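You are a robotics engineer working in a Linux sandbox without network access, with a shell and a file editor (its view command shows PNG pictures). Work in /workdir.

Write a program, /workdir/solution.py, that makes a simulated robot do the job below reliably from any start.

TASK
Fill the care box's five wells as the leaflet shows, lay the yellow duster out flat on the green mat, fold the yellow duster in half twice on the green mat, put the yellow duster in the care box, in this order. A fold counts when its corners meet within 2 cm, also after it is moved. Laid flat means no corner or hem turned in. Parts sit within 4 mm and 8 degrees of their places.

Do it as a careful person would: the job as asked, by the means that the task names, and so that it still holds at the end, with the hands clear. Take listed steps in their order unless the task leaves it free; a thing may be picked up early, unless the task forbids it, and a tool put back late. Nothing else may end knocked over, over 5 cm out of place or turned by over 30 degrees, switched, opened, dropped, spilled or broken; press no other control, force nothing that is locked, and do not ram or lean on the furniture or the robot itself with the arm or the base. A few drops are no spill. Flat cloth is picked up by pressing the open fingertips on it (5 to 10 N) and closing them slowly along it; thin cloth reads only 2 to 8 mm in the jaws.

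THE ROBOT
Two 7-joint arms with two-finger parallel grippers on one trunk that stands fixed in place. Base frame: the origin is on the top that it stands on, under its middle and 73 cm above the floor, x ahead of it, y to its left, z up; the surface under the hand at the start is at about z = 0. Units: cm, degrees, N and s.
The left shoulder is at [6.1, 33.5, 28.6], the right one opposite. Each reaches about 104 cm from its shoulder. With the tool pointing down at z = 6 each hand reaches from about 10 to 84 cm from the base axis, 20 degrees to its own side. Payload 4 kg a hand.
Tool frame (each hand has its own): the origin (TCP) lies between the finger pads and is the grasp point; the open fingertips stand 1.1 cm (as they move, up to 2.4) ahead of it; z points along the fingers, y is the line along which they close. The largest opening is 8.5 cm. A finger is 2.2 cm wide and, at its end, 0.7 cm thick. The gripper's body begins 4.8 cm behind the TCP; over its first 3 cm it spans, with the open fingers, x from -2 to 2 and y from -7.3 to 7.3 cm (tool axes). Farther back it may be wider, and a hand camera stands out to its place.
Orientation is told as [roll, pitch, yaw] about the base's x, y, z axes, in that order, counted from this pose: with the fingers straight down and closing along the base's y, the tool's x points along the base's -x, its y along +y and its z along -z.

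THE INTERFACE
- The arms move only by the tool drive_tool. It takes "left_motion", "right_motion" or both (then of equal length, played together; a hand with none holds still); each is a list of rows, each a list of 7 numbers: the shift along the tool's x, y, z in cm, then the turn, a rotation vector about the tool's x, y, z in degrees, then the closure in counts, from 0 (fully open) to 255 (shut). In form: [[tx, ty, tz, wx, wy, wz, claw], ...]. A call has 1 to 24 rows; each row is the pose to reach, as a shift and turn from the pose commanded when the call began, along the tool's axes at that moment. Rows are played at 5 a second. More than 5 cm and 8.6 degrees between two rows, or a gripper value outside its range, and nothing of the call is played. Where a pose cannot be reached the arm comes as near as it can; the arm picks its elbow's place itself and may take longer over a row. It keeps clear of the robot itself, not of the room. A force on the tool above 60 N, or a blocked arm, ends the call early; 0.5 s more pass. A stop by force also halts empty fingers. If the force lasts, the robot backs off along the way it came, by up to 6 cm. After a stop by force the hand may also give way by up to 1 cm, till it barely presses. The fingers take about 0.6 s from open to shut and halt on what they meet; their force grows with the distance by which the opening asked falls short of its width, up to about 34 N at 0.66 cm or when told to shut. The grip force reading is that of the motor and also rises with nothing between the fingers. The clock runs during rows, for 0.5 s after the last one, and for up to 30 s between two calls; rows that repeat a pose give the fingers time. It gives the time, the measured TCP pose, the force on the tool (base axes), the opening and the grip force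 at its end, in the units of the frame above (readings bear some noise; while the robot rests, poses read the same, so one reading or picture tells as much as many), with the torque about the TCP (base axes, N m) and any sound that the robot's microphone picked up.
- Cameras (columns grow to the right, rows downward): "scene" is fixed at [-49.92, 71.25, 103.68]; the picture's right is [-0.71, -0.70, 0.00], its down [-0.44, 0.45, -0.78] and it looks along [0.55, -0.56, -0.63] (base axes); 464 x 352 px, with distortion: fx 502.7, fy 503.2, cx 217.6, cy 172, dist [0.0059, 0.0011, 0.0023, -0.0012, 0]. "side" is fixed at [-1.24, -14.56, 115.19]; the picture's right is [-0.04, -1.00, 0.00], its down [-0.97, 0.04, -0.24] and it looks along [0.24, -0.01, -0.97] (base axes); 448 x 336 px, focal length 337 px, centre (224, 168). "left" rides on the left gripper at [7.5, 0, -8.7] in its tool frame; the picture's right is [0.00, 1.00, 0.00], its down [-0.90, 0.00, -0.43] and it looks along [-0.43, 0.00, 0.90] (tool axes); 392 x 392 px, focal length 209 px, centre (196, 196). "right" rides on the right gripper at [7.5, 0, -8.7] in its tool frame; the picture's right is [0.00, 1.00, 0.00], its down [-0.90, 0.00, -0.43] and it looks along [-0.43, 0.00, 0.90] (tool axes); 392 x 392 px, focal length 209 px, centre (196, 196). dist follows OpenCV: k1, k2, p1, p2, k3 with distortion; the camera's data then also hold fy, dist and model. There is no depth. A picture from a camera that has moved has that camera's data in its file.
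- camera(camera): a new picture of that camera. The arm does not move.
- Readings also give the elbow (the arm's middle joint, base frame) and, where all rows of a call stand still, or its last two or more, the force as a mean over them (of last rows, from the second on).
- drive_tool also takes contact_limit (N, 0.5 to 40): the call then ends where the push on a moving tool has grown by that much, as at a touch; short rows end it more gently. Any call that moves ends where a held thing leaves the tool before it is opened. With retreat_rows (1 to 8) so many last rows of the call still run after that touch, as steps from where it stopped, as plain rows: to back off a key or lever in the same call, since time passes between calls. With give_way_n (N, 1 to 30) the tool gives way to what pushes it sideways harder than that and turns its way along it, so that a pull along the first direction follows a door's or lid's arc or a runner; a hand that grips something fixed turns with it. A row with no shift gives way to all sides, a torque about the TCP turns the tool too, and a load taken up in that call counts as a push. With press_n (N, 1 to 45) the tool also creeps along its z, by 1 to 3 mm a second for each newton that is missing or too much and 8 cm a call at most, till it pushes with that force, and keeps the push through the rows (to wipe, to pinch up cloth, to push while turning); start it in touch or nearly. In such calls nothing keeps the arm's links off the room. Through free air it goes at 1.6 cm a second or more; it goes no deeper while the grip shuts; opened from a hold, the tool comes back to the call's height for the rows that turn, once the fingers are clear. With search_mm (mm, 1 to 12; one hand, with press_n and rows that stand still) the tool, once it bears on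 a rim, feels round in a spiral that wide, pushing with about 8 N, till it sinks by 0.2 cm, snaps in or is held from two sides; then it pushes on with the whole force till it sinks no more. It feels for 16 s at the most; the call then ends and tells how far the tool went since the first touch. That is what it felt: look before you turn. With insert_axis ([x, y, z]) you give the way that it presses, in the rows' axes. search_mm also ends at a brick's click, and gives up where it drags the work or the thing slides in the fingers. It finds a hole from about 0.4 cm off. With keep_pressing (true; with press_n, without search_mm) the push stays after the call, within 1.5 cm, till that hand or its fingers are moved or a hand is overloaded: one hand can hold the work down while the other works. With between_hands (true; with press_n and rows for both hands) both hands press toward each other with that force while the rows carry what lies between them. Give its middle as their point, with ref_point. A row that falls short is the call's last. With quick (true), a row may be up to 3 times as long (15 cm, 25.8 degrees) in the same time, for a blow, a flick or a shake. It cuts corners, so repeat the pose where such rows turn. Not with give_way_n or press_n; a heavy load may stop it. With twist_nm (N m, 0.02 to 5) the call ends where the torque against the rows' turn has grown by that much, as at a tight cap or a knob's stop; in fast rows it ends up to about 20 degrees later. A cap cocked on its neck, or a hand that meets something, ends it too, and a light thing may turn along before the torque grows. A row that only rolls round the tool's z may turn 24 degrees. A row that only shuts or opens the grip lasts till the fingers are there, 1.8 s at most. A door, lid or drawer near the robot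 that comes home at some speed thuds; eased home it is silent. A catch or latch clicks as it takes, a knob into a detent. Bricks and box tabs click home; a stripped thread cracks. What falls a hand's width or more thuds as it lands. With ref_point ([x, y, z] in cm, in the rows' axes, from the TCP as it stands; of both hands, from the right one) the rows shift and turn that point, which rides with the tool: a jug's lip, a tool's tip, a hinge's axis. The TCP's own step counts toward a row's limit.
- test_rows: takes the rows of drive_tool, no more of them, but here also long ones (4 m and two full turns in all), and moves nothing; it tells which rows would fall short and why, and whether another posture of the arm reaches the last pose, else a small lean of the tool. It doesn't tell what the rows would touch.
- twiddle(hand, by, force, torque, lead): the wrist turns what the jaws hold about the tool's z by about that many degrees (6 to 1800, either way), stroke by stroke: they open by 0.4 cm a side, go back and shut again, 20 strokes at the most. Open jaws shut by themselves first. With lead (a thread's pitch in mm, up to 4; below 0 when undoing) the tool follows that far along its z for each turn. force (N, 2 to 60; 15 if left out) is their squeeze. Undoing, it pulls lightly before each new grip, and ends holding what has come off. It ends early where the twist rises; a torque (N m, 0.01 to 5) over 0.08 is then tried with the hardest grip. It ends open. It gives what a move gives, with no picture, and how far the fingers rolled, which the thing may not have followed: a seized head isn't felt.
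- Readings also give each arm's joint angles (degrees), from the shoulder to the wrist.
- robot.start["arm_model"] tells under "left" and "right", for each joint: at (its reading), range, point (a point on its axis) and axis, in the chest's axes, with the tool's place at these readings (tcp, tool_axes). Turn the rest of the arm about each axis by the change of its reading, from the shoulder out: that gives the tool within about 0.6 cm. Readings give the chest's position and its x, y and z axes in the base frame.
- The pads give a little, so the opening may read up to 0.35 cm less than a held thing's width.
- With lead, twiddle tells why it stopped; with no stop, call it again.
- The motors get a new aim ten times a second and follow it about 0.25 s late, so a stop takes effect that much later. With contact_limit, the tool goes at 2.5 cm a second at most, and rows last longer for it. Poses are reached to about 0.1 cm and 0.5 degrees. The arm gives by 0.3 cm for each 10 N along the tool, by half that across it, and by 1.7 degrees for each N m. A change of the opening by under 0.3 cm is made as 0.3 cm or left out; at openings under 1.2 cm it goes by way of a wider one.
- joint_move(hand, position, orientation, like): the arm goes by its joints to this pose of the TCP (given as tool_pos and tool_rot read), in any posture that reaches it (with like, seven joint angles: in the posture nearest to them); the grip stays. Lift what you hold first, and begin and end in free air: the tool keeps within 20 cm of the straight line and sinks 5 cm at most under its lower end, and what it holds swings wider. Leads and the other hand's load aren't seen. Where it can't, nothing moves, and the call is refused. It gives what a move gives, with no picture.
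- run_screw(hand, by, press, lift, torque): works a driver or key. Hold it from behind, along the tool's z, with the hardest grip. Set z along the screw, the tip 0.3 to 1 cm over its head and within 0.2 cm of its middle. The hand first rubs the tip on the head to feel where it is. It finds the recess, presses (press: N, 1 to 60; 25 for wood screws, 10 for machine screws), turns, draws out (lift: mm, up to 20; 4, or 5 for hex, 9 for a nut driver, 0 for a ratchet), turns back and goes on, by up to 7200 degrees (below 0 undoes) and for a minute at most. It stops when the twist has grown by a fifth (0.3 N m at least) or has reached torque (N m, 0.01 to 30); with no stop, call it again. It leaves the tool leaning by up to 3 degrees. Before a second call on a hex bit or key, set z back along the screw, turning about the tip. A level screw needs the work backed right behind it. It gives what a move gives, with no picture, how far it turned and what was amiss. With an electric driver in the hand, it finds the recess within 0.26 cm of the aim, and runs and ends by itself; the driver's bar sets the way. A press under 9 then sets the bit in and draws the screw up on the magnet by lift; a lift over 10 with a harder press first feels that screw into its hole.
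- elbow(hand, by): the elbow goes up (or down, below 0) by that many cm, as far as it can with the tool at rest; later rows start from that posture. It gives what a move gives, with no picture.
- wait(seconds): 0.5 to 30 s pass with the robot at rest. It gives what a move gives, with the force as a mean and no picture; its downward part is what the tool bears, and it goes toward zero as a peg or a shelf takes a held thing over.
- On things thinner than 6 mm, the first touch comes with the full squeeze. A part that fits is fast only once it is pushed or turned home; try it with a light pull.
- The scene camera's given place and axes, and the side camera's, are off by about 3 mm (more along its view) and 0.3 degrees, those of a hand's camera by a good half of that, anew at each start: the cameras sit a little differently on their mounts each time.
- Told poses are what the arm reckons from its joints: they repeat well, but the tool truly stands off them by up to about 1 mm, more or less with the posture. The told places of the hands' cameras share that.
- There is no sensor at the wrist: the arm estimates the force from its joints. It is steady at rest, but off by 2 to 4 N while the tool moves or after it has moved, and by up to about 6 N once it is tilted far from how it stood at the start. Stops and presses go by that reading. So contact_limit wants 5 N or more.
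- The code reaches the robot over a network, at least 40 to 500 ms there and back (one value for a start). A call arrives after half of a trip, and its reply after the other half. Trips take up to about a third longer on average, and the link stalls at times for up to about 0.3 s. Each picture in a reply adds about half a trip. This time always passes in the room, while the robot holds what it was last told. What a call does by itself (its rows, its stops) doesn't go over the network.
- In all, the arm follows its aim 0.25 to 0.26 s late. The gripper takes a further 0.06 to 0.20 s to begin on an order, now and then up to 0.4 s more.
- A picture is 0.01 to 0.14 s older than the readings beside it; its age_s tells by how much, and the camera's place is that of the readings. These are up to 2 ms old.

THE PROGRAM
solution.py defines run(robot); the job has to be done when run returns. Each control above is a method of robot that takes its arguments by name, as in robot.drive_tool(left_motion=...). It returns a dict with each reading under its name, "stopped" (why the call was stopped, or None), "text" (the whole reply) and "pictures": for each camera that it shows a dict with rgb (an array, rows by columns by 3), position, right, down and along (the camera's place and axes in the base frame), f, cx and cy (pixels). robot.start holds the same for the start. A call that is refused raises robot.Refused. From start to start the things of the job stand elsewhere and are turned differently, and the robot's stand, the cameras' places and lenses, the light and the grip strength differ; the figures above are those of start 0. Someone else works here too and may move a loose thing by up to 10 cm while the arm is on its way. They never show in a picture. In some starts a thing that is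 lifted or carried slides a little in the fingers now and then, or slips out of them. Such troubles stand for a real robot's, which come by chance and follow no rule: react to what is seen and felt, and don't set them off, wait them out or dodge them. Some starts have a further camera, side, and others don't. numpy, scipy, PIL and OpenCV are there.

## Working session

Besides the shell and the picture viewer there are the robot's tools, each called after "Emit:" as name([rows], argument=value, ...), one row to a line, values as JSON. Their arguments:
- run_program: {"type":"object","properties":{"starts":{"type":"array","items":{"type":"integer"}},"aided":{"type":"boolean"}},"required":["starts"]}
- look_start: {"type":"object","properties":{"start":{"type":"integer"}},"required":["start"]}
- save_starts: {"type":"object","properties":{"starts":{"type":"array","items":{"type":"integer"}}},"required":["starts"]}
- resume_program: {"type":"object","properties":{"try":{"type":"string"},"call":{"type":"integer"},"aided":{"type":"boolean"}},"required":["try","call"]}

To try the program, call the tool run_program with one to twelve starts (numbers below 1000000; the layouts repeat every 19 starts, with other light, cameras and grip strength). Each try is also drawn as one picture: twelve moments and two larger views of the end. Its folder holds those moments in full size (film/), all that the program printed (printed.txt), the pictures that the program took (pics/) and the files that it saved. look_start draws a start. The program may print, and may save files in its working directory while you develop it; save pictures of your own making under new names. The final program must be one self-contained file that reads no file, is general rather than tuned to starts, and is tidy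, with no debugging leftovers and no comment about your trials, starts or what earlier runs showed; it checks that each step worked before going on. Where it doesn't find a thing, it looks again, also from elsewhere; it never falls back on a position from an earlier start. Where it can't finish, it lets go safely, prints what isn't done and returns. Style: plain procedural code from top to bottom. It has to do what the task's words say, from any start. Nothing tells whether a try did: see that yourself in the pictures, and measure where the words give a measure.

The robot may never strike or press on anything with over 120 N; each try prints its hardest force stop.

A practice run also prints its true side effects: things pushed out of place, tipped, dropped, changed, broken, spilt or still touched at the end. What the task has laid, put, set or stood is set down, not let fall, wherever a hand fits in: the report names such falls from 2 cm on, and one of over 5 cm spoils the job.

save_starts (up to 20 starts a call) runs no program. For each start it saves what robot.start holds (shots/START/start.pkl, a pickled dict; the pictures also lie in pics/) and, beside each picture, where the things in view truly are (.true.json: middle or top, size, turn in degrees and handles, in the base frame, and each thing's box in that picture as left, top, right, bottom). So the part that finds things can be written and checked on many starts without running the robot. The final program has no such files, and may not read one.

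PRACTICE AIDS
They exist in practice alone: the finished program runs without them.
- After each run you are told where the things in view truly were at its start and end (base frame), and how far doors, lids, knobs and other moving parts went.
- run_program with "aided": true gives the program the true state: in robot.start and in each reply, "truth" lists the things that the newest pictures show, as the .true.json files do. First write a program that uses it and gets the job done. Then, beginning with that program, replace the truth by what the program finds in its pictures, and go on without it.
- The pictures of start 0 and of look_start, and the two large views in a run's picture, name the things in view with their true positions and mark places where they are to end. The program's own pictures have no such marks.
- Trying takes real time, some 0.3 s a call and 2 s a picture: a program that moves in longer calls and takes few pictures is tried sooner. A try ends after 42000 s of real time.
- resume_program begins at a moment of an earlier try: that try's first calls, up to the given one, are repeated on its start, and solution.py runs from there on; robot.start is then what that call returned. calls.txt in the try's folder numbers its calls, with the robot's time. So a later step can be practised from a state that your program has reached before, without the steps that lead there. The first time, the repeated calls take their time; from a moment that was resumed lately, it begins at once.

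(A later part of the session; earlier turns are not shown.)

```bash
cd /workdir; cat s/cloth.py | sed -n 1,330p
```

```text
# ---------------------------------------------------------------- seeing the duster

SIDE = 31.2                                 # of the duster
NEAREST = 15.0                              # hanging cloth is clear of the robot's feet from here on
THIN, TWO_LAYERS = 0.1, 0.34                # the least that the jaws read on it
CELL, PACE = 0.2, 0.25                      # grain of a top view; step along an outline


def on_mat(x, y, z=0):
    return S['mat'][0] + turn(UP, S['mat'][1]) @ [x, y, z]


def on_cloth(place, layers=1):
    return at(place, floor_under(place[None])[0] + 0.25 * layers - 0.1)


def yellow(rgb):
    r, g, b = np.moveaxis(blur(rgb, 0.8), -1, 0)
    excess = (r + g) / 2 - b
    purity = excess / (r + 10)
    core = (purity > 0.45) & (g > 0.65 * r) & (g < 1.05 * r) & (excess > 40)
    if core.sum() < 50:
        return core
    return (r > 0.97 * g) & (g > 0.65 * r) & ((excess > 0.5 * np.median(excess[core])) | (purity > 0.42) & (excess > 25))


def trace(pic, centre, z=0.4):
    """The duster in a picture: its outline counterclockwise, how creased it looks along that, and whether all is in view."""
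    steps = np.arange(-44, 44, CELL)
    places = np.stack(np.meshgrid(centre[0] + steps, centre[1] + steps, [z], indexing='ij'), axis=-1)[:, :, 0]
    uv = project(pic, places)
    rgb, shown = sample(pic['rgb'].astype(np.float32), uv), sample(pic['open'], uv) > 0.9
    mask = cv2.morphologyEx((yellow(rgb) & shown).astype(np.uint8), cv2.MORPH_CLOSE, np.ones((3, 3)))
    loop = max(cv2.findContours(mask, cv2.RETR_EXTERNAL, cv2.CHAIN_APPROX_NONE)[0], key=cv2.contourArea, default=None)
    if loop is None or cv2.contourArea(loop) * CELL ** 2 < 60:
        return None
    inner = cv2.erode(cv2.drawContours(np.zeros_like(mask), [loop], 0, 1, -1), np.ones((5, 5))).astype(np.float32)

    def local_mean(image, cm):
        return blur(image * inner, cm / CELL) / (blur(inner, cm / CELL) + 1e-6)

    tone = np.log(rgb + 25)
    creases = local_mean(sum(np.abs(local_mean(t, 0.3) - local_mean(t, 1.2)) for t in (tone[..., 1], tone[..., 2])), 2)
    cells = tuple(loop[::-1, 0, ::-1].T)
    line = ndimage.gaussian_filter1d(np.column_stack([places[cells], creases[cells]]), 1.5, axis=0, mode='wrap')
    line = line if area(line) > 0 else line[::-1]
    run = np.cumsum(np.linalg.norm((line - np.roll(line, 1, 0))[:, :2], axis=1))
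    line = np.stack([np.interp(np.arange(0, run[-1], PACE), run, column, period=run[-1]) for column in line.T], axis=1)
    return dict(outline=line[:, :3] * [1, 1, 0], creases=line[:, 3], whole=cv2.erode(shown * np.uint8(1), np.ones((5, 5)))[cells].all())


def area(outline):
    return float(np.sum(outline[:, 0] * np.roll(outline[:, 1], -1) - outline[:, 1] * np.roll(outline[:, 0], -1)) / 2)


def bends(outline, near, far):
    """At each point of an outline: the inner angle between the stretches near to far cm either way, and its middle heading."""
    back, on = (np.roll(outline, s * int(far / PACE), 0) - np.roll(outline, s * int(near / PACE), 0) for s in (1, -1))
    angle = np.degrees(np.arctan2(np.cross(on, back)[:, 2], (on * back).sum(axis=1))) % 360
    return angle, np.degrees(np.arctan2(on[:, 1], on[:, 0])) + angle / 2


def tips(outline):
    angle = bends(outline, 0, 2)[0]
    return np.flatnonzero((angle == ndimage.minimum_filter1d(angle, 21, mode='wrap')) & (angle < 145))


def rectangle(outline):
    """The least rectangle round an outline: its middle, its yaw, its depth along that and its width."""
    yaw = (cv2.minAreaRect(outline[:, :2].astype(np.float32))[2] + 45) % 90 - 45
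    local = outline @ turn(UP, yaw)
    return turn(UP, yaw) @ (local.max(axis=0) + local.min(axis=0)) / 2, yaw, *np.ptp(local, axis=0)[:2]


def corners(outline):
    """Where the lines along an outline's four sides meet: far left, near left, near right, far right."""
    ends = np.linalg.norm(frame(*rectangle(outline), 0, 99)[:, None] - outline, axis=2).argmin(axis=1)
    lines = []
    for a, b in zip(np.roll(ends, 1), ends):
        run = outline[(a + np.arange(10, max((b - a) % len(outline) - 10, 12))) % len(outline), :2]
        normal = np.linalg.svd(run - run.mean(axis=0))[2][1]
        lines.append([*normal, -normal @ run.mean(axis=0)])
    meets = np.cross(lines, np.roll(lines, -1, 0))
    return meets / (meets[:, 2:] + 1e-9) * [1, 1, 0]


def measures(outline):
    """An outline's sides (far, left, near, right), and how far it stays from each of their corners."""
    points = corners(outline)
    return np.linalg.norm(points - np.roll(points, 1, 0), axis=1), np.linalg.norm(points[:, None] - outline, axis=2).min(axis=1)


def lies_on_mat(outline):
    return np.abs((outline - S['mat'][0]) @ turn(UP, S['mat'][1]))[:, :2].max() < 21


def stand_by(hand):
    """Takes a hand off the mat."""
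    if hand == 'left':
        park(hand)
    else:
        travel(hand, leaning(hand, at([24, S['mat'][0][1] - 36], 24), 0))


def look_at_duster(centre, height=52, hand='left', tag='look'):
    """The whole duster from above. Looks from other places till it is in view."""
    z, elsewhere = max(centre[2], 0.4), [on_mat(-4, 26), on_mat(0, 0), on_mat(2, -30), on_mat(10, 24), on_mat(-16, 40)]
    for attempt in range(8):
        stand_by(other(hand))
        pose = eye_pose(hand, at(centre, height), 0, 8)
        shape = pose and travel(hand, pose) and trace(picture(hand, tag), centre, z)
        if shape and (shape['whole'] or attempt > 2):
            du(tag); log('area %.0f' % area(shape['outline']), 'sides, cuts', *(m.round(1) for m in measures(shape['outline'])))  #D
            for either in HANDS:
                straighten(either)
            return shape
        log('LOOK AGAIN', centre, bool(pose), bool(shape))  #D
        centre = rectangle(shape['outline'])[0] if shape else elsewhere[attempt % len(elsewhere)]
        hand, height = 'left' if centre[1] > on_mat(0, -20)[1] else 'right', min(height + 10, 52)
    raise Failed('the duster is nowhere to be seen')


# ---------------------------------------------------------------- holding cloth

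def at_tips(tip, R):
    """The pose in which the lowest edge of the fingertips is at the height of tip."""
    return tip - TIP * R[:, 2] + 1.1 * abs(R[2, 0]) * UP, R


def leaning(hand, tip, yaw, away=ORIGIN):
    """A pose for the fingertips, the wrist leaning by the vector away (degrees) and along the arm as its reach needs."""
    base = Rot.from_rotvec(np.cross(UP, away), degrees=True).as_matrix() @ downward(yaw)
    side, best = np.cross(tip - SHOULDER[hand], UP), (-np.inf, None)
    for angle in sorted(range(-44, 70, 2), key=abs):
        pose = at_tips(tip, turn(side, angle) @ base)
        best = max(best, (slack(hand, *pose), pose), key=lambda b: b[0])
        if best[0] > 1:
            break
    return best[1]


def limbs(hand, p, R):
    """Balls (x, y, z, radius) that cover a hand, its camera and its arm."""
    local = np.array([[0, 1.6, 0, 1.6], [0, -1.6, 0, 1.6], [0, 3.5, -5.5, 2.8], [0, -3.5, -5.5, 2.8], [7.5, 0, -10.5, 3.4],
                      *([0, 0, -z, 4.4] for z in (10, 15, 20, 25, WRIST))])
    q = np.radians(posture(hand, p, R)[0])
    wrist = p - WRIST * R[:, 2]
    elbow = SHOULDER[hand] + UPPER_ARM * (np.sin(q[1]) * way(heading(wrist - SHOULDER[hand])) + np.cos(q[1]) * UP)
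    return np.vstack([np.column_stack([p + local[:, :3] @ R.T, local[:, 3]]), np.linspace([*wrist, 4.6], [*elbow, 5], 6)[1:],
                      np.linspace([*elbow, 5], [*SHOULDER[hand], 5.5], 7)[1:]])


def hold_poses(hand, grip, keys, slant=0):
    """A hand's poses for keys (middle, spin, widening) of a pair of hands; grip is its (offset from their middle, yaw).

    The right wrist leans to the right by slant degrees at least.
    """
    offset, yaw = grip
    span, poses = 2 * np.linalg.norm(offset), []
    for middle, spin, more in keys:
        out = turn(UP, spin) @ offset * 2 / max(span, 1)
        tip = middle + out * (span + more) / 2
        across = max(slant, np.clip(1.8 * (tip[1] - 12), 0, 36) * np.clip((tip[2] - 1.2) / 7, 0, 1) * out[0] ** 2) * (hand == 'right')
        poses.append(leaning(hand, tip, yaw + spin, out * np.clip(1.5 * (25 - span - more), 0, 19) + across * way(-90)))
    return poses


def pinch_choices(hand, spot, middle, keys, points):
    """The ways, as (cost, pose, yaw, balls), for a hand to pinch at a spot and to follow keys.

    A spot is a place, a closing line, how strictly that is meant, and any shifts that the hand is to make there.
    """
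    place, closing, strictness, *shifts = spot
    choices = []
    for yaw in closing + 90 + np.arange(0, 360, 15):
        cost = strictness * abs(wrap(2 * (yaw - closing - 90))) / 2
        later = hold_poses(hand, (at(place - middle, 0), yaw), keys) if cost < 100 else None
        if later is None or any(slack(hand, *pose) < 0 or clearance(*pose, 4, points) < 0.5 for pose in later):
            continue
        rolls = [posture(hand, *pose)[0][6] for pose in later]
        for tilt in (0, 8, -8, 16, -16, 24, -24, 32, -32, 40):
            p, R = at_tips(place, downward(yaw, tilt))
            roll = np.array([posture(hand, p, R)[0][6]] + rolls)
            if (np.abs(np.diff(roll)).max(initial=0) < 170
                    and all(min(slack(hand, p + shift + z * UP, R) for z in (0, 7)) >= 0 and clearance(p + shift, R, 5, points) > 0.5
                            for shift in [ORIGIN] + shifts)):
                strain = abs(tilt) + 0.04 * np.abs(roll).max() + 0.5 * max(0, np.abs(roll).max() - 130)
                choices.append((cost + strain, (p, R), yaw, [limbs(hand, *pose) for pose in [(p, R)] + later]))
    return sorted(choices, key=lambda choice: choice[0])[:70]


def pinch_plans(spots, lift, lay, margin=5):
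    """Ways for one hand or both to pinch at spots and to follow the keys of lift and lay clear of each other.

    The cheapest comes first; each of the others has a wrist turned differently.
    """
    middle, points = np.mean([spot[0] for spot in spots.values()], axis=0), obstacles()
    choices = [pinch_choices(hand, spot, middle, [lift[-1], lay[-1]], points) for hand, spot in spots.items()]
    if not all(choices):
        return
    costs = sum(np.meshgrid(*([choice[0] for choice in c] for c in choices), indexing='ij'))
    yaws = np.array(np.meshgrid(*([choice[2] for choice in c] for c in choices), indexing='ij'))
    if len(choices) == 2:
        a, b = (np.array([choice[3] for choice in c]) for c in choices)
        room = np.array([(np.linalg.norm(balls[:, :, None, :3] - b[:, :, None, :, :3], axis=-1)
                          - balls[:, :, None, 3] - b[:, :, None, :, 3]).min(axis=(1, 2, 3)) for balls in a])
        costs = costs + np.where(room < 1.5, np.inf, 8 * np.maximum(0, margin - room))
    for _ in range(4):
        if costs.min() < np.inf:
            best = {hand: c[k] for hand, c, k in zip(spots, choices, np.unravel_index(np.argmin(costs), costs.shape))}
            yield dict(cost=costs.min(), lift=lift, lay=lay, poses={hand: choice[1] for hand, choice in best.items()},
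                       grips={hand: (at(spots[hand][0] - middle, 0), choice[2]) for hand, choice in best.items()})
            costs[np.all([np.abs(wrap(y - choice[2])) < 40 for y, choice in zip(yaws, best.values())], axis=0)] = np.inf


def reach_down(plan, gap):
    """Sets the fingertips just above the cloth, if the arms can follow the whole plan. Returns whether it did."""
    poses = plan['poses']
    log('GRIPS', *(p + TIP * R[:, 2] for p, R in poses.values()), 'cost %.0f spin %.0f' % (plan['cost'], plan['lift'][-1][1]), *[(round(wrap(g[1])), round(np.degrees(np.arcsin(poses[h][1][2, 0])))) for h, g in plan['grips'].items()])  #D
    ways, points = {}, obstacles()
    for hand, (p, R) in poses.items():
        beside = p + 9 * UP + unit(SHOULDER[hand] * [0, 1, 0]) * 10 * (len(poses) - 1)
        roomy = all(clearance(place, R, 8.5, points) > 1 for place in np.linspace(at(beside, 16), p + 6 * UP, 5))
        path = next(ways_to(hand, (beside if roomy and slack(hand, beside, R) > 0 else p + 9 * UP, R)), None)
        if path is None:
            return False
        ways[hand] = path[:-1] + [(p + 6 * UP, R, claw(gap))]
    return (reachable({hand: path + [poses[hand]] + hold_poses(hand, plan['grips'][hand], plan['lift'])
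                       + hold_poses(hand, plan['grips'][hand], plan['lay'], plan.get('slant', 0)) for hand, path in ways.items()})
            and move(ways, hold=2) and move({hand: [(p + 0.3 * UP, R)] for hand, (p, R) in poses.items()}, step=2.5))


def first_reached(plans, gap):
    return next((plan for plan in plans if reach_down(plan, gap)), None)


def pinch(hands, gap, force, pinning=None):
    """Presses the open fingertips on the cloth, shuts them along it and lifts a little.

    With pinning, a direction for each hand, the finger on that side stays where it is and the other sweeps up to it.
    """
    for wait in (3, 0, 0):
        shares = [0] * wait + list(np.linspace(0, 1, 7)[1:]) + [1]
        closures = [claw(gap * (1 - f)) for f in shares[:-2]] + [SHUT] * 2
        if play({hand: [(S['aim'][hand][0] + f * gap / 2 * (pinning[hand] if pinning else 0), S['aim'][hand][1], c)
                        for f, c in zip(shares, closures)] for hand in hands}, press_n=force):
            break
        gap = max(reading(hand, 'finger_gap') for hand in hands)
    pinched = [reading(hand, 'finger_gap') for hand in hands]  #D
    play({hand: [(measured(hand)[0] + z * UP, S['aim'][hand][1], SHUT) for z in (0.2, 0.2, 0.7, 1.4, 2.2, 2.2)] for hand in hands})
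    log('pinched', pinched, [reading(hand, 'finger_gap') for hand in hands], 'gap %.1f F %.0f' % (gap, force))  #D


def holds_cloth(hands):
    return all(reading(hand, 'finger_gap') > THIN for hand in hands)


def release(hands, gap=4.5):
    play({hand: [(p - min(s, 3) * R[:, 2] + max(s - 3, 0) * UP, R, claw(gap)) for s in (0, 0, 0, 1, 3, 6, 10)]
          for hand, (p, R) in S['aim'].items() if hand in hands})


def take_cloth(poses, centre, gap, force, least=1.5 * THIN):
    """Pinches the cloth in each hand; one that finds too little tries again nearer to centre. Returns whether all hold some."""
    pinch(list(poses), gap, force)
    for hand, (p, R) in poses.items():
        for attempt in (1, 2, 3):
            if reading(hand, 'finger_gap') < least:
                stay([hand], [SHUT] + [claw(gap + 0.3 * attempt)] * 3, [-1.2, -1.2, -1.2, 0.5])
                move({hand: [(p + 0.4 * attempt * way(heading(centre - p - TIP * R[:, 2])) + 0.3 * UP, R)]}, step=1)
                pinch([hand], gap + 0.3 * attempt, force + 2)
    if holds_cloth(poses):
        return True
    release(list(poses))
    return False


def swing(grips, keys, step=4.5, slant=0, **options):
    """Takes the hands through keys (middle, spin, widening), also if one loses the cloth. Returns whether they got through."""
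    fine = [keys[0]]
    for a, b in zip(keys, keys[1:]):
        count = int(np.ceil(max(np.linalg.norm(b[0] - a[0]) / 9, abs(b[1] - a[1]) / 20, abs(b[2] - a[2]) / 6, 0.1)))
        fine += [[u + (v - u) * (k + 1) / count for u, v in zip(a, b)] for k in range(count)]
    ways = {hand: hold_poses(hand, grip, fine, slant) for hand, grip in grips.items()}
    for _ in range(3):
        if move(ways, step=step, **options):
            return True
        if 'left the tool' not in S['last']['text'] or 'contact_limit' in options:
            break
        nearest = np.argmin(sum(np.linalg.norm([p - S['aim'][hand][0] for p, R in ways[hand]], axis=1) for hand in ways))
        ways = {hand: path[nearest:] for hand, path in ways.items()}
    return False


def lift_keys(start, top, spin, more=0):
    """Keys from the table up to top, turning by spin on the way."""
    return [(at(start, 8), 0, 0), (at(0.7 * start + 0.3 * top, 0.75 * top[2] + 1), 0.3 * spin, 0),
            (at(0.3 * start + 0.7 * top, top[2] + 1), 0.7 * spin, more), (top, spin, more)]


def lay_way(end, toward, length, run):
    """Places through which the top of a hanging cloth goes, so that its lower hem trails and it comes to lie straight."""
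    return [at(end - s * way(toward), z) for s, z in ((run, length + 2.5), (run - 1, length + 0.9), (run - 9, length - 1.5), (3.5, 2.6), (0, 1.1))]


def lay_plans(spots, places, spin, more=0, margin=5):
    start = np.mean([spot[0] for spot in spots.values()], axis=0)
    return pinch_plans(spots, lift_keys(start, places[0], spin, more), [(place, spin, more) for place in places[1:]], margin)


def lay(grips, keys, slant=0):
    """Draws the hanging cloth down onto the table."""
    if not swing(grips, keys, 3.2, slant):
        swing(grips, keys[-1:], 3.2)


# ---------------------------------------------------------------- spreading the duster

def tip_spot(outline, index):
    """A place for a pinch just inside a point of the outline, and the heading inward there."""
    angle, inward = (values[index] for values in bends(outline, 0.75, 4))
    depth = np.clip(1.7 / np.sin(np.radians(min(angle, 180)) / 2), 1.9, 3)
    return on_cloth(outline[index] + depth * way(inward)), inward


def hem_spot(outline, index, sense, depth, strictness):
    """A spot for a pinch across the edge that leaves a point of the outline counterclockwise (sense 1) or clockwise.

    It lies beyond where that edge gets straight, because a corner that is turned in stays so once it has been squeezed.
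    """
```

```bash
cd /workdir; cat s/cloth.py | sed -n 330,570p; cat s/x11.py s/x3.py
```

```text
    """
    angle = bends(outline, 0.75, 4)[0][index]
    if angle < 65:
        place, inward = tip_spot(outline, index)
        return place, inward, 0.3
    edge = outline[(index + sense * np.arange(48)) % len(outline)]
    depths = [sense * np.cross(unit(edge[k + 25] - edge[k]), edge[:k + 26] - edge[k])[:, 2] for k in range(22)]
    first = next((k for k, d in enumerate(depths) if np.abs(d[k:]).max() < 0.4 and d[0] >= 0.07 * k), 0)
    run = edge[first + 4:first + 20]
    along = unit(run[-4:].mean(axis=0) - run[:4].mean(axis=0))
    inward = sense * np.cross(UP, along)
    start = run.mean(axis=0) + along * (along @ (edge[first] - run.mean(axis=0)))
    aside = 2.3 if first > 2 or angle > 100 else np.clip(1.7 + depth / np.tan(np.radians(angle)), 1.7, 3)
    return on_cloth(start + aside * along + depth * inward), heading(inward), strictness


def thin_ends(shape):
    """Points of the outline that stand out and look like one layer; the best first."""
    outline = shape['outline']
    merit = np.linalg.norm(outline - outline.mean(axis=0), axis=1) - 200 * shape['creases']
    merit -= [max([0] + [9 - dist(point, place) for place in S['held']]) for point in outline]
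    peaks = np.flatnonzero(merit == ndimage.maximum_filter1d(merit, 41, mode='wrap'))
    near = [min(tips(outline), key=lambda k: dist(outline[k], outline[peak]), default=peak) for peak in peaks]
    return [k if dist(outline[k], outline[peak]) < 3 else peak
            for _, k, peak in sorted(zip(-merit[peaks], near, peaks))]


def leave_hem(hands, toward):
    """Opens the jaws on a hem that they have laid. If they are square to it they first tip it outward."""
    square = holds_cloth(hands) and all(abs(S['aim'][hand][1][:, 1] @ way(toward)) > 0.9 for hand in hands)
    tipping = turn(way(toward - 90), 25 * square)
    move({hand: [at_tips(at(p + TIP * R[:, 2], 1.05), tipping @ R)] for hand, (p, R) in S['aim'].items() if hand in hands}, step=0.7)
    out = tipping @ way(toward) * square
    play({hand: [(p + gap / 2 * out + z * UP, R, claw(gap)) for gap, z in zip([1.5, 3] + [4.5] * 6, (0, 0, 0, 0, 1, 3, 6, 10))]
          for hand, (p, R) in S['aim'].items() if hand in hands})


def drag_out(shape):
    """Hangs the duster from one point and trails it across the mat, so that a corner comes last. Returns whether it did."""
    outline = shape['outline']
    places = [on_mat(2, y, z) for y, z in ((33, 45), (25, 41), (14, 32), (-10, 3), (-13, 2.3))]
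    for index in thin_ends(shape)[:4]:
        spots = [hem_spot(outline, index, sense, 2.3, 0.5) for sense in (1, -1)]
        plans = [dict(plan, cost=plan['cost'] + extra) for spot in spots for spin, extra in ((wrap(90 - spot[1]), 0), (0, 25))
                 for plan in lay_plans({'left': spot}, places, spin)]
        plan = first_reached(sorted(plans, key=lambda plan: plan['cost'])[:5], 3.6)
        if plan:
            S.update(held=[outline[index]], trail=90, repeats=0)
            if not take_cloth(plan['poses'], outline.mean(axis=0), 3.6, 7):
                return False
            swing(plan['grips'], plan['lift'], hold=1)
            lay(plan['grips'], plan['lay'])
            leave_hem(['left'], -90)
            S['held'] = [places[-1]]
            return True
    return False


def hem_pairs(shape):
    """Stretches (cost, from, to) of the outline that may be a hem, with a corner at one end at least; the likeliest first."""
    outline, count, ends = shape['outline'], len(shape['outline']), tips(shape['outline'])
    doubt = 100 * shape['creases'] + 10
    doubt[ends] += np.minimum(0.3 * np.abs(bends(outline, 0, 2)[0][ends] - 100), 9) - 10
    depth = outline @ way(S['trail'])
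    doubt[ends] -= 4 * (depth[ends] > depth.max() - 3)
    pairs = set()
    for a in ends:
        for sense in (1, -1):
            options = []
            for steps in range(int(14 / PACE), min(int(40 / PACE), count // 2)):
                run = (a + sense * np.arange(steps + 1)) % count
                b, chord = run[-1], outline[run[-1]] - outline[a]
                span = np.linalg.norm(chord)
                if 15 < span < 33.5 and (b in ends or steps % 6 == 0):
                    bulge = sense * np.cross(outline[run] - outline[a], chord / span)[:, 2]
                    held = sum(any(dist(outline[k], place) < 7 for place in S['held']) for k in (a, b))
                    parallel = abs(chord @ way(S['trail'])) < 0.5 * span
                    cost = (doubt[a] + doubt[b] + 0.5 * min(doubt[a], doubt[b]) + 3 * bulge.max() - 3 * bulge.min()
                            + max(0, 30.5 - span) + (0, 0, 12)[held] + 5 * S['repeats'] * parallel * (span < 29.5)
                            + 15 * sum(dist(outline[k], place) < 5 for k in (a, b) for place in S['missed']))
                    options.append((round(cost, 1), *(a, b)[::sense]))
            pairs.update(sorted(options)[:1])
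    return sorted(pairs)


def hem_plans(outline, a, b, depth):
    """The ways for both hands to take a stretch of the outline and to lay the duster out behind it, the stretch leading."""
    out = heading(outline[b] - outline[a]) - 90
    spots = [hem_spot(outline, k, sense, depth, 0.8 if area(outline) > 0.55 * SIDE ** 2 else 0.5) for k, sense in ((a, 1), (b, -1))]
    span = dist(spots[0][0], spots[1][0])
    length = float(np.hypot(27.7, max(0, 27 - span)))
    for toward, (right, left) in ((0, spots), (180, spots[::-1])):
        spin = wrap(toward - out)
        x = max(on_mat(13.5, 0)[0], NEAREST + length + 9) if toward == 0 else max(on_mat(-13.5, 0)[0], NEAREST + 6)
        places = lay_way(at([x, on_mat(0, max(span, 24) / 2 - 14)[1]], 0), toward, length, length + 9)
        for plan in lay_plans({'left': left, 'right': right}, places, spin) if abs(spin) < 125 else ():
            yield dict(plan, cost=plan['cost'] + 0.1 * abs(spin), span=span, toward=toward, ends=outline[[a, b]])


def draw_taut(plan):
    """Moves the left hand away from the right one till the cloth pulls on that. Returns by how much."""
    top, spin, _ = plan['lift'][-1]
    most, rest = 33 - plan['span'], reading('right', 'wrist_force')[1]
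    p, R = measured('left')
    for _ in range(3):
        done = swing({'left': plan['grips']['left']}, [(top + most / 2 * way(90), spin, most)], step=0.5, contact_limit=5)
        pull = reading('right', 'wrist_force')[1] - rest
        log('pull %.1f' % pull, [reading(h, 'finger_gap') for h in HANDS])  #D
        if done or pull > 1.3 or not holds_cloth(HANDS):
            break
    after = measured('left')
    more = (after[0] + TIP * after[1][:, 2] - p - TIP * R[:, 2])[1]
    log('taut %.1f -> %.1f' % (plan['span'], plan['span'] + more))  #D
    return more - 0.8


def wipe(strokes, force, widening=0):
    """Slides each hand's pressed fingertips along its stroke (place, shift). Returns whether the arms could."""
    spots = {hand: (on_cloth(place), heading(shift), 2 if widening else 0.3, shift) for hand, (place, shift) in strokes.items()}
    keys = [(at(spots['left'][0] + spots['right'][0], 16) / 2, 0, 0)]
    if not first_reached(pinch_plans(spots, keys, keys), 1.3):
        return False
    shares = [0, 0, *np.linspace(0, 1, 10), 1, 1]
    play({hand: [(S['aim'][hand][0] + f * shift - 0.15 * max(0, f * widening - 2.7) * UP, S['aim'][hand][1], claw(1.3 + f * widening))
                 for f in shares] for hand, (_, shift) in strokes.items()}, press_n=force)
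    play({hand: [(measured(hand)[0] + z * UP, R, S['claw'][hand]) for z in (1, 3, 6, 10)] for hand, (p, R) in S['aim'].items()})
    return True


def corner_stroke(outline, index, inset, length):
    points = corners(outline)
    out = unit(points[index] - points.mean(axis=0))
    return points[index] - inset * out, length * out


def smooth_corners(outline):
    """Strokes the corners flat, two at a time: the inner finger stays, the outer one slides out over the corner."""
    insets = np.maximum(5.5, 2 * measures(outline)[1] + 1.5)
    for pair in ((0, 3), (1, 2)):
        wipe({hand: corner_stroke(outline, k, insets[k], 2.75) for hand, k in zip(HANDS, pair)}, 4, 5.5)


def unroll(outline, index):
    """Draws the duster away from a corner that is tucked under, pressing on that so that the mat holds it back."""
    cut, hand = measures(outline)[1][index], HANDS[index // 2]
    place, shift = corner_stroke(outline, index, cut + 1.1, -min(2 * cut + 1.5, 6.5))
    for inset in (3, 6, 9):
        strokes = {hand: (place, shift), other(hand): (corner_stroke(outline, index - 2, inset, 0)[0], shift)}
        if wipe({either: strokes[either] for either in HANDS}, 5):
            break


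def slide_onto_mat(outline):
    """Draws the flat duster toward the middle of the mat by its two leading corners."""
    shift = 0.8 * (S['mat'][0] - corners(outline).mean(axis=0))
    for inset in (2.5, 5, 8):
        if wipe({hand: (corner_stroke(outline, k, inset, 0)[0], shift) for hand, k in zip(HANDS, (0, 3) if shift[0] > 0 else (1, 2))}, 5):
            break


def lay_out(shape, gap, force, inset):
    """Lifts the duster by its likeliest hem, draws that taut and lays the rest out behind it. Returns whether it did."""
    outline, plans = shape['outline'], []
    for cost, a, b in hem_pairs(shape)[:5]:
        if sum(rank < cost for rank, plan in plans) < 6:
            plans += [(cost + 0.08 * plan['cost'], plan) for plan in hem_plans(outline, a, b, gap / 2 + inset)]
    plan = first_reached((plan for _, plan in sorted(plans, key=lambda p: p[0])[:12]), gap)
    if plan is None:
        return False
    log('LAY span %.1f to %d' % (plan['span'], plan['toward']), 'var', gap, force, inset)  #D
    if not take_cloth(plan['poses'], outline.mean(axis=0), gap, force):
        S['missed'] += list(plan['ends'])
        return False
    swing(plan['grips'], plan['lift'], hold=2)
    more = draw_taut(plan) if plan['span'] < 26.8 and holds_cloth(HANDS) else np.clip(27.9 - plan['span'], 0.2, 0.6)
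    du('hang')  #D
    lay(plan['grips'], [(at(place, max(place[2], 2.3)) + more / 2 * way(90), spin, more) for place, spin, _ in plan['lay']])
    du('laid')  #D
    leave_hem(HANDS, plan['toward'])
    S.update(held=[measured(hand)[0] for hand in HANDS], trail=plan['toward'] + 180, missed=[],
             repeats=(S['repeats'] if abs(plan['lift'][-1][1]) < 40 else 0) + 1)
    return True


def flatten(shape, allowance):
    """Smooths a duster that is nearly flat, and mends what little is left. Returns how it lies then and whether that will do."""
    for attempt in range(7):
        outline = shape['outline']
        sides, cuts = measures(outline)
        even = attempt > 0 and sides.min() > 30.1 - allowance and area(outline) > 945 - 25 * allowance
        square = cuts.max() < 0.9 + allowance / 2
        if even and square and lies_on_mat(outline):
            return shape, True
        if sides.min() < 28.5 or area(outline) < 905 or attempt == 6:
            break
        if even and square:
            log('SLIDE')  #D
            slide_onto_mat(outline)
        elif attempt in (1, 3) and not square:
            log('UNROLL', cuts.argmax())  #D
            unroll(outline, cuts.argmax())
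        elif attempt in (0, 2, 4):
            smooth_corners(outline)
        else:
            break
        shape = look_at_duster(on_mat(0, 0), tag='smooth')
    return shape, False


def spread(shape):
    """Lays the duster out flat on the mat. Returns its outline.

    Where a lay brings no gain the jaws had several layers, so the next one takes another bite.
    """
    S.update(missed=[], repeats=0)
    bites = ((4.2, 7, 0.3), (2.8, 5, 0), (3, 4, 1.2))
    lays = stalls = smoothings = 0
    for _ in range(24):
        if area(shape['outline']) > 905 and measures(shape['outline'])[0].min() > 28.5:
            shape, flat = flatten(shape, min(0.2 * smoothings, 0.8))
            if flat:
                return shape['outline']
            smoothings += 1
        if time.time() - T0 > LIMIT: raise Failed('time')  #D
        share = area(shape['outline']) / SIDE ** 2
        hang = share < 0.45 and lays % 4 == 0 or len(S['missed']) > 4
        done = drag_out(shape) if hang else lay_out(shape, *(bites[stalls % 3] if share < 0.7 else (4.2, 7, -0.1)))
        if not done:
            S['missed'] += [ORIGIN]
        elif hang:
            S['missed'] = []
        lays = lays + done if share < 0.45 else 1
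        shape = look_at_duster(on_mat(2, 5 * hang) if done else rectangle(shape['outline'])[0], tag='op')
        stalls = 0 if hang or area(shape['outline']) / SIDE ** 2 > share + 0.15 else stalls + 1
    raise Failed('the duster does not come to lie flat')



V = {}
MODES = dict(A=dict(start=1.8, lift=5, draw=2.2), Z1=dict(start=8, lift=5, draw=2.2), Z2=dict(start=8, lift=5, draw=2.2),
             Z3=dict(start=8, lift=4, draw=0), M=dict(start=5, lift=5, draw=2.2), Z4=dict(start=8, lift=5, draw=0))


def open_side(pic, tip, yaw):
    """The place on the ridge's line where the strip's open side lies."""
    steps = np.arange(-12, 4, 0.1)
    places = at(tip, 0.5) + steps[:, None, None] * way(yaw) + np.array([-4.5, -3, 3, 4.5])[:, None] * way(yaw + 90)
    cloth = sample(yellow(pic['rgb'].astype(np.float32)) * pic['open'], project(pic, places)) > 0.5
    return tip + np.median(steps[cloth.argmax(axis=0)[cloth.any(axis=0)]] if cloth.any() else -1.8) * way(yaw)


def tip_of(hand):
    p, R = measured(hand)
    return p + TIP * R[:, 2]


def step_aside():
    p, R = S['aim']['right']
    play({'right': [(p + [0, y, z], R, claw(4)) for y, z in ((0, 0), (0, 0), (0, 1.5), (0, 3.5), (-1, 5), (-5, 6), (-9, 7), (-13, 8), (-17, 9))]})


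def fold_again(outline, full):
    far_left, near_left, near_right, far_right = corners(outline)
    far, near = (far_left + far_right) / 2, (near_left + near_right) / 2
    yaw, mode = heading(far - near), V['mode']
    back, aside, M = way(yaw), 0.4 * way(yaw + 90), MODES[mode]
    left, right, axes = at(far - V['inset'] * back + aside, 0.5), at(near + M['start'] * back + aside, 1.2), downward(yaw + 180, -20)
    poses = {'left': at_tips(left, downward(yaw, V['tilt'])), 'right': at_tips(right, axes)}
    plan = dict(crease_plan(left, at(near + 1.8 * back + aside, 1.2), yaw), poses=poses)
    folded = False
    if reach_down(plan, 4.4) or repose('right', (poses['right'][0] + [-4, -20, 20], axes)) and reach_down(plan, 4.4):
        du('before')
        move({'right': [(*poses['right'], claw(6.5))]}, hold=1)
        pinch(['left'], 4.4, 6)
        picture('left', 'ridge_l')
        if reading('left', 'finger_gap') > TWO_LAYERS:
            left, right = tip_of('left'), right + (M['draw'] + 0.5) * back
            move({'left': [at_tips(at(left + draw * back, M['lift']), downward(yaw, -17)) for draw in (0, M['draw'])],
                  'right': [at_tips(right + draw * back, axes) for draw in (-M['draw'], 0)]}, step=1.5, hold=1)
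            left = left + M['draw'] * back
            du('arch')
            if mode == 'Z3':
                stay(['right'], [claw(4), claw(2.5), claw(1.3), SHUT, SHUT])
                right = at(right, 3.2)
                move({'left': [at_tips(at(left, 5.5), downward(yaw, -17))], 'right': [at_tips(right, axes)]}, step=1, hold=1)
            hem = at(open_side(picture('right', 'arch'), right, yaw), 1.2) + 1.8 * back
            log('HEM', right, hem)
            if mode in ('A', 'M'):
                gaps, shares = [4, 2.5, 1.3], [0, 0, 0]
            elif mode == 'Z2':
                gaps, shares = [5, 4, 3.2, 2.5, 1.9, 1.4, 1.25, 1.25, 1.25], list(np.linspace(0.1, 1, 9))
            else:
                gaps, shares = ([1.25] * 3 if mode == 'Z3' else [4, 2.5, 1.25]) + [1.25] * 9, [0] * 4 + list(np.linspace(0.1, 1, 8))
            play({'right': [(*at_tips(right + f * (hem - right), axes), c) for f, c in zip(shares + shares[-1:] * 3, [claw(g) for g in gaps + gaps[-1:]] + [SHUT] * 2)]})
            right = right + shares[-1] * (hem - right)
            gaps = [reading(h, 'finger_gap') for h in HANDS]
            move({'right': [at_tips(at(right, 2.6), axes)]}, step=0.7, hold=1)
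            log('GAPS', gaps, [reading(h, 'finger_gap') for h in HANDS], tip_of('left'), tip_of('right')); du('grip'); picture('right', 'ridge_r')
            if full and TWO_LAYERS < reading('right', 'finger_gap') < 0.8 and holds_cloth(HANDS):
                lay_crease(crease_plan(left, right, yaw), 90)
                folded = True
            else:
                move({'right': [at_tips(right, axes)]}, step=1)
                step_aside()
                move({'left': [at_tips(at(left - f * (M['draw'] + 0.5) * back, z), downward(yaw, -12)) for f, z in ((0, 3), (1, 2.6), (1, 1.2))]}, step=1.2)
        else:
            step_aside()
            move({'left': [at_tips(at(tip_of('left'), 1.2), poses['left'][1])]}, step=1)
        release(HANDS if folded else ['left'], 4)
    if folded:
        return look_at_duster(on_mat(4.6, 4, 0.7), 30, 'right', tag='fold2'), True
    return None, False


def stretch_strip(outline):
    far_left, near_left, near_right, far_right = corners(outline)
    out, back = unit(far_left - far_right), unit(far_left + far_right - near_left - near_right)
    more = np.clip((32.4 - dist(far_left, far_right)) / 2, 1, 7)
    wipe({'left': (far_left - 3 * out - 2.2 * back, more * out), 'right': (far_right + 3 * out - 2.2 * back, -more * out)}, 5)


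def good_strip(shape):
    C = np.array(true('yellow duster')['own_corners'])
    d = sorted(dist(C[i], C[j]) for i in range(4) for j in range(i))
    log('STRIP', np.round(d, 1))
    return d[1] < 1.4 and d[2] > 30.2 and is_folded(shape['outline'], SIDE / 2, SIDE, 0.4)


def put_duster_away():
    shape = look_at_duster(on_mat(-8, 33), 46, tag='heap')
    S.update(held=[], trail=90)
    n = int(round(S['robot'].start['left_tool_pos'][0] * 100))
    for attempt in range(9):
        outline = spread(shape)
        log('RESULT flat')
        shape = fold_once(outline)
        pairs('fold1')
        for k in range(7):
            if not good_strip(shape):
                break
            n += 1; V.update((dict(inset=1.25, tilt=-9), dict(inset=1.3, tilt=0))[n // 6 % 2], mode=list(MODES)[n % 6]); log('VAR', V, k)
            full = k >= 4 or time.time() - T0 > LIMIT - 700 or corners(shape['outline'])[0][0] > on_mat(18, 0)[0]
            new, folded = fold_again(shape['outline'], full)
            if folded:
                shape = new
                pairs('fold2')
                break
            shape = look_at_duster(on_mat(5, -2), 38, tag='strip')
            for _ in range(2):
                if time.time() - T0 > LIMIT:
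                    return
                if not good_strip(shape):
                    stretch_strip(shape['outline'])
                    shape = look_at_duster(on_mat(5, -2), 38, tag='strip')
        if time.time() - T0 > LIMIT - 1700:
            return


def fill_wells():
    first_look()
    for hand, y in (('right', -25), ('left', 15)):
        pose = eye_pose(hand, np.array([31, y, 46]), 0)
        if not repose(hand, pose):
            park(other(hand))
            repose(hand, pose)
```

```bash
cd /workdir; cat dev/t42.py dev/t36.py; python3 dev/t42.py 044+045+046; ls runs | tail -40
```

```text
import sys,glob,re,ast,numpy as np
np.set_printoptions(precision=1,suppress=True,linewidth=200)
for pat in sys.argv[1].split('+'):
  for d in sorted(glob.glob('runs/'+pat+'*')):
    T=None
    for l in open(d+'/log.txt'):
        m=re.search(r'\] (\w+) duster (\[\[.*\]\])',l)
        if m:
            C=np.array(ast.literal_eval(m.group(2))); t=m.group(1)
            if t=='fold1': T={'fold1':C,'g':[]}
            elif t in('op','smooth'): T=None
            elif T is not None: T.setdefault(t,C)
        if T is None: continue
        m=re.search(r'GAPS (\[.*?\])',l)
        if m: T['g'].append(ast.literal_eval(m.group(1)))
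        m=re.search(r'RESULT (fold2|stow) .*, (\S+)\]',l)
        if m and 'laid' in T and m.group(1)=='fold2':
            C=T['fold1']; o=np.argsort(-C[:,1]); L,R=o[:2],o[2:]; top=L[np.argmax(C[L,2])]
            rt=[k for k in R if (k-top)%2==1][0]; o=[top,[k for k in L if k!=top][0],[k for k in R if k!=rt][0],rt]
            s=d[5:8]+' '+d[-2:]
            for t in('fold1','arch','ridge'):
                if t in T: y=T[t][o,1]; s+=' | %s %4.1f %4.1f'%(t,y[1]-y[0],y[3]-y[2])
            F=T['fold2'][o]; s+=' | laid y %s x %s z %s'%(F[:,1]-F[:,1].mean(),F[:,0]-F[:,0].mean(),F[:,2])
            print(s,m.group(2),T['g'][0] if T['g'] else '')
import sys,glob,re,ast,numpy as np
np.set_printoptions(precision=1,suppress=True,linewidth=200)
for d in sorted(glob.glob(sys.argv[1])):
    L=open(d+'/log.txt').read().split('\n'); on=False; last=None
    for l in L:
        m=re.search(r'\] (\w+) duster (\[\[.*\]\])',l)
        if 'RESULT fold1' in l: on=True; rows=[last]; continue
        if m:
            last=(m.group(1),np.array(ast.literal_eval(m.group(2))))
            if on:
                if last[0] in('op','smooth'):
                    on=False
                else: rows.append(last)
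        if on and ('DONE' in l) or (not on and 'rows' in dir() and rows):
            if len(rows)>2:
                print('==',d[-2:],l[:20])
                for t,C in rows:
                    if t in sys.argv[2].split(','): print('  %-7s'%t,' '.join('(%5.1f %5.1f %4.1f)'%tuple(c) for c in C))
            rows=[]; on=False
044 38 | fold1  1.3  0.1 | arch  1.1  0.3 | ridge  2.3  0.7 | laid y [ 0.3  4.8 -0.8 -4.1] x [ 1.   5.1 -1.8 -4.1] z [2.5 0.3 0.3 0.8] 12.8 [0.29, 0.36]
044 39 | fold1 -0.1  0.1 | arch  0.1  0.2 | ridge  0.3  0.4 | laid y [-0.5  0.4  0.5 -0.3] x [-0.7  0.   0.4  0.2] z [0.3 0.3 0.3 0.3] 1.5 [0.4, 0.44]
044 40 | fold1  0.4 -0.1 | arch  0.5  0.0 | ridge  0.5  0.0 | laid y [-3.4  2.7  2.5 -1.7] x [-5.1  4.2  4.2 -3.5] z [0.9 0.5 0.3 0.8] 11.1 [0.53, 1.12]
044 41 | fold1  0.3 -0.1 | arch  0.4  0.0 | ridge  0.3 -0.1 | laid y [-0.6  0.3  0.7 -0.4] x [-0.6 -0.5  1.   0.2] z [0.6 0.5 0.5 0.4] 2.1 [0.56, 0.59]
044 44 | fold1 -0.2  0.0 | arch -0.2  0.2 | ridge -0.1  0.3 | laid y [ 0.2  0.7  0.1 -0.9] x [-0.1  0.6 -0.1 -0.4] z [0.9 1.3 0.3 0.3] 2.1 [0.53, 0.45]
044 45 | fold1  0.6 -0.1 | arch  0.7 -0.1 | ridge  0.7  0.3 | laid y [-0.3  1.2  1.  -1.9] x [-1.2 -0.3  0.3  1. ] z [1.1 1.  0.3 0.5] 3.4 [0.45, 0.39]
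044 47 | fold1 -2.5  2.6 | arch -2.4  2.3 | ridge -2.2  2.7 | laid y [-0.9  1.   0.8 -0.9] x [-6.9  4.7  7.5 -5.2] z [0.4 0.3 0.3 0.3] 14.5 [0.26, 0.26]
044 48 | fold1 -0.4  0.4 | arch -0.4  0.6 | ridge  0.0  1.0 | laid y [ 0.1  0.4  0.6 -1.2] x [-0.6  0.2  0.4 -0.1] z [1.7 1.3 0.3 1.1] 2.0 [0.45, 0.48]
045 57 | fold1 -0.4  0.1 | arch -0.4  0.0 | ridge -0.4  0.0 | laid y [ 1.   0.7 -2.7  1. ] x [-1.1 -1.1  2.5 -0.4] z [0.3 0.6 0.3 0.3] 5.2 [0.51, 0.51]
045 58 | fold1  0.9 -0.1 | arch  0.8 -0.1 | ridge  1.0  0.0 | laid y [-0.7  0.7  0.4 -0.3] x [ 0.  -0.4  0.3 -0.1] z [1.7 0.5 0.4 0.4] 1.9 [0.35, 0.65]
045 59 | fold1  0.7  0.0 | arch  0.8  0.1 | ridge  0.5  0.1 | laid y [-0.6  0.2  0.7 -0.4] x [-0.6 -0.9  1.3  0.2] z [0.7 0.7 0.5 0.3] 2.3 [0.52, 0.48]
045 59 | fold1  0.8 -0.7 | arch  0.8 -0.5 | ridge  0.7 -0.1 | laid y [-0.7  0.4  0.8 -0.6] x [-0.7 -0.8  1.7 -0.1] z [1.2 0.4 0.3 0.3] 3.0 [0.4, 0.48]
045 60 | fold1 -0.5  0.4 | arch -0.4  0.5 | ridge -0.1  0.3 | laid y [-0.2  0.6  0.5 -1. ] x [ 0.   1.2 -0.3 -0.9] z [0.6 0.7 0.3 0.3] 2.7 [0.48, 0.41]
045 61 | fold1  0.6 -0.7 | arch  0.9 -0.2 | ridge  1.7 -0.2 | laid y [-1.8  0.7  0.9  0.3] x [-1.6 -1.1  2.1  0.6] z [0.3 0.3 0.7 0.5] 4.6 [0.44, 0.51]
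045 61 | fold1  0.2 -0.4 | arch  0.4 -0.3 | ridge  0.1 -0.2 | laid y [ 0.9  1.   0.4 -2.3] x [-0.9 -0.7  0.2  1.4] z [1.9 1.3 0.3 0.3] 4.3 [0.37, 0.51]
045 63 | fold1  1.2 -0.7 | arch  1.3 -0.5 | ridge  1.3 -0.3 | laid y [ 0.3  0.7  0.5 -1.5] x [ 0.2 -0.8  0.7 -0. ] z [3.3 0.7 1.  1.8] 2.8 [0.51, 0.47]
045 64 | fold1  0.2  0.0 | arch  0.3  0.2 | ridge  0.2 -0.5 | laid y [-0.1  0.8  0.4 -1. ] x [-0.5 -0.   0.6 -0. ] z [1.1 0.5 0.3 0.3] 1.8 [0.4, 0.45]
045 65 | fold1 -0.3  0.1 | arch -0.5  0.0 | ridge -0.5 -0.1 | laid y [ 0.4 -0.4 -0.6  0.6] x [-0.4 -0.5 -0.1  0.9] z [0.5 0.8 0.4 0.6] 1.7 [0.53, 0.81]
045 65 | fold1 -0.6  0.1 | arch -0.7  0.0 | ridge -1.7 -0.1 | laid y [-2.2 -3.4  2.1  3.4] x [-5.  -3.3  5.   3.3] z [0.9 0.5 0.4 0.3] 10.9 [0.4, 0.37]
045 66 | fold1 -0.4  0.0 | arch -0.4  0.0 | ridge -0.7 -0.1 | laid y [ 0.1  0.3 -1.1  0.6] x [-0.3 -0.1  0.   0.4] z [1.  1.1 0.3 0.3] 1.7 [0.53, 0.49]
045 67 | fold1 -0.8  0.3 | arch -0.9  0.2 | ridge -0.8  0.1 | laid y [ 0.5 -0.8 -0.4  0.7] x [-0.4 -0.5  0.   0.9] z [0.5 0.9 0.4 0.3] 2.1 [0.36, 0.6]
045 68 | fold1  0.4 -0.7 | arch  0.5 -0.5 | ridge  0.6 -0.4 | laid y [ 1.3  4.9 -2.8 -3.4] x [-0.4  4.3 -2.2 -1.6] z [0.3 0.4 0.4 0.9] 10.2 [0.47, 0.47]
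045 68 | fold1 -1.7  0.1 | arch -1.1  0.3 | ridge -0.9  0.4 | laid y [ 0.6  0.7  0.1 -1.3] x [-0.2  0.2  0.2 -0.2] z [1.  0.3 0.3 0.5] 2.1 [0.47, 0.39]
046 69 | fold1 -0.2  0.6 | arch -0.1  0.7 | ridge -0.2  0.5 | laid y [ 0.9  0.9  0.3 -2. ] x [-0.6 -0.4  0.1  0.9] z [2.2 1.8 0.9 0.3] 3.8 [0.49, 0.49]
046 70 | fold1  0.0  0.3 | arch  0.3  0.5 | ridge  0.5  0.6 | laid y [-0.7  1.   0.6 -0.9] x [-0.8  0.5  0.2  0.1] z [1.5 0.3 0.3 0.3] 2.5 [0.56, 0.59]
046 71 | fold1 -0.3  0.2 | arch  0.0  0.4 | ridge  0.0  0.4 | laid y [-0.1  0.6  0.4 -0.8] x [-0.7  0.5  0.3 -0. ] z [0.4 0.4 0.3 0.3] 1.5 [0.45, 0.45]
046 72 | fold1  0.3 -0.2 | arch  0.4 -0.1 | ridge  0.5 -0.1 | laid y [-0.2  0.5  0.4 -0.5] x [ 0.1 -0.6  0.8 -0.2] z [1.1 0.6 0.6 0.3] 1.4 [0.61, 0.47]
046 73 | fold1  1.0 -0.2 | arch  1.1 -0.1 | ridge  0.8  0.0 | laid y [-0.3  0.6  0.5 -0.7] x [ 0.2 -0.2  0.5 -0.3] z [2.6 0.7 0.3 0.3] 2.5 [0.53, 0.49]
046 74 | fold1  1.1 -0.4 | arch  1.2 -0.3 | ridge  1.4  0.6 | laid y [-1.   0.9  1.  -1. ] x [-0.2 -0.2  1.1 -0.6] z [0.5 0.4 0.4 0.3] 2.7 [0.55, 0.48]
046 76 | fold1  0.5  0.2 | arch  0.5  0.3 | ridge  0.3 -0.1 | laid y [ 0.1  0.5  0.1 -0.7] x [ 0.3 -0.4  0.4 -0.4] z [0.7 0.5 0.4 0.4] 1.2 [0.49, 0.43]
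046 77 | fold1  0.7 -0.2 | arch  0.8 -0.1 | ridge  0.7  0.0 | laid y [-0.9  0.8  0.8 -0.7] x [-0.4 -0.1  0.9 -0.2] z [1.1 0.4 0.3 0.4] 2.3 [0.37, 0.88]
046 79 | fold1  0.7 -0.5 | arch  0.7 -0.3 | ridge  1.9 -0.3 | laid y [-1.   1.1  0.9 -0.9] x [-0.4 -0.5  1.1 -0. ] z [0.8 0.5 0.4 0.3] 2.5 [0.53, 1.15]
046 80 | fold1  0.5 -0.3 | arch  0.6 -0.1 | ridge  0.7 -0.1 | laid y [-0.1  0.8  0.1 -0.9] x [-0.1 -0.4  0.5  0.1] z [1.3 0.9 0.6 0.5] 1.8 [0.48, 0.64]
044_start47
044_start48
044_start51
044_start55
045_start57
045_start58
045_start59
045_start60
045_start61
045_start62
045_start63
045_start64
045_start65
045_start66
045_start67
045_start68
046_start69
046_start70
046_start71
046_start72
046_start73
046_start74
046_start75
046_start76
046_start77
046_start78
046_start79
046_start80
047_start81
047_start82
047_start83
047_start84
047_start85
047_start86
047_start87
047_start88
047_start89
047_start90
047_start91
047_start92
```

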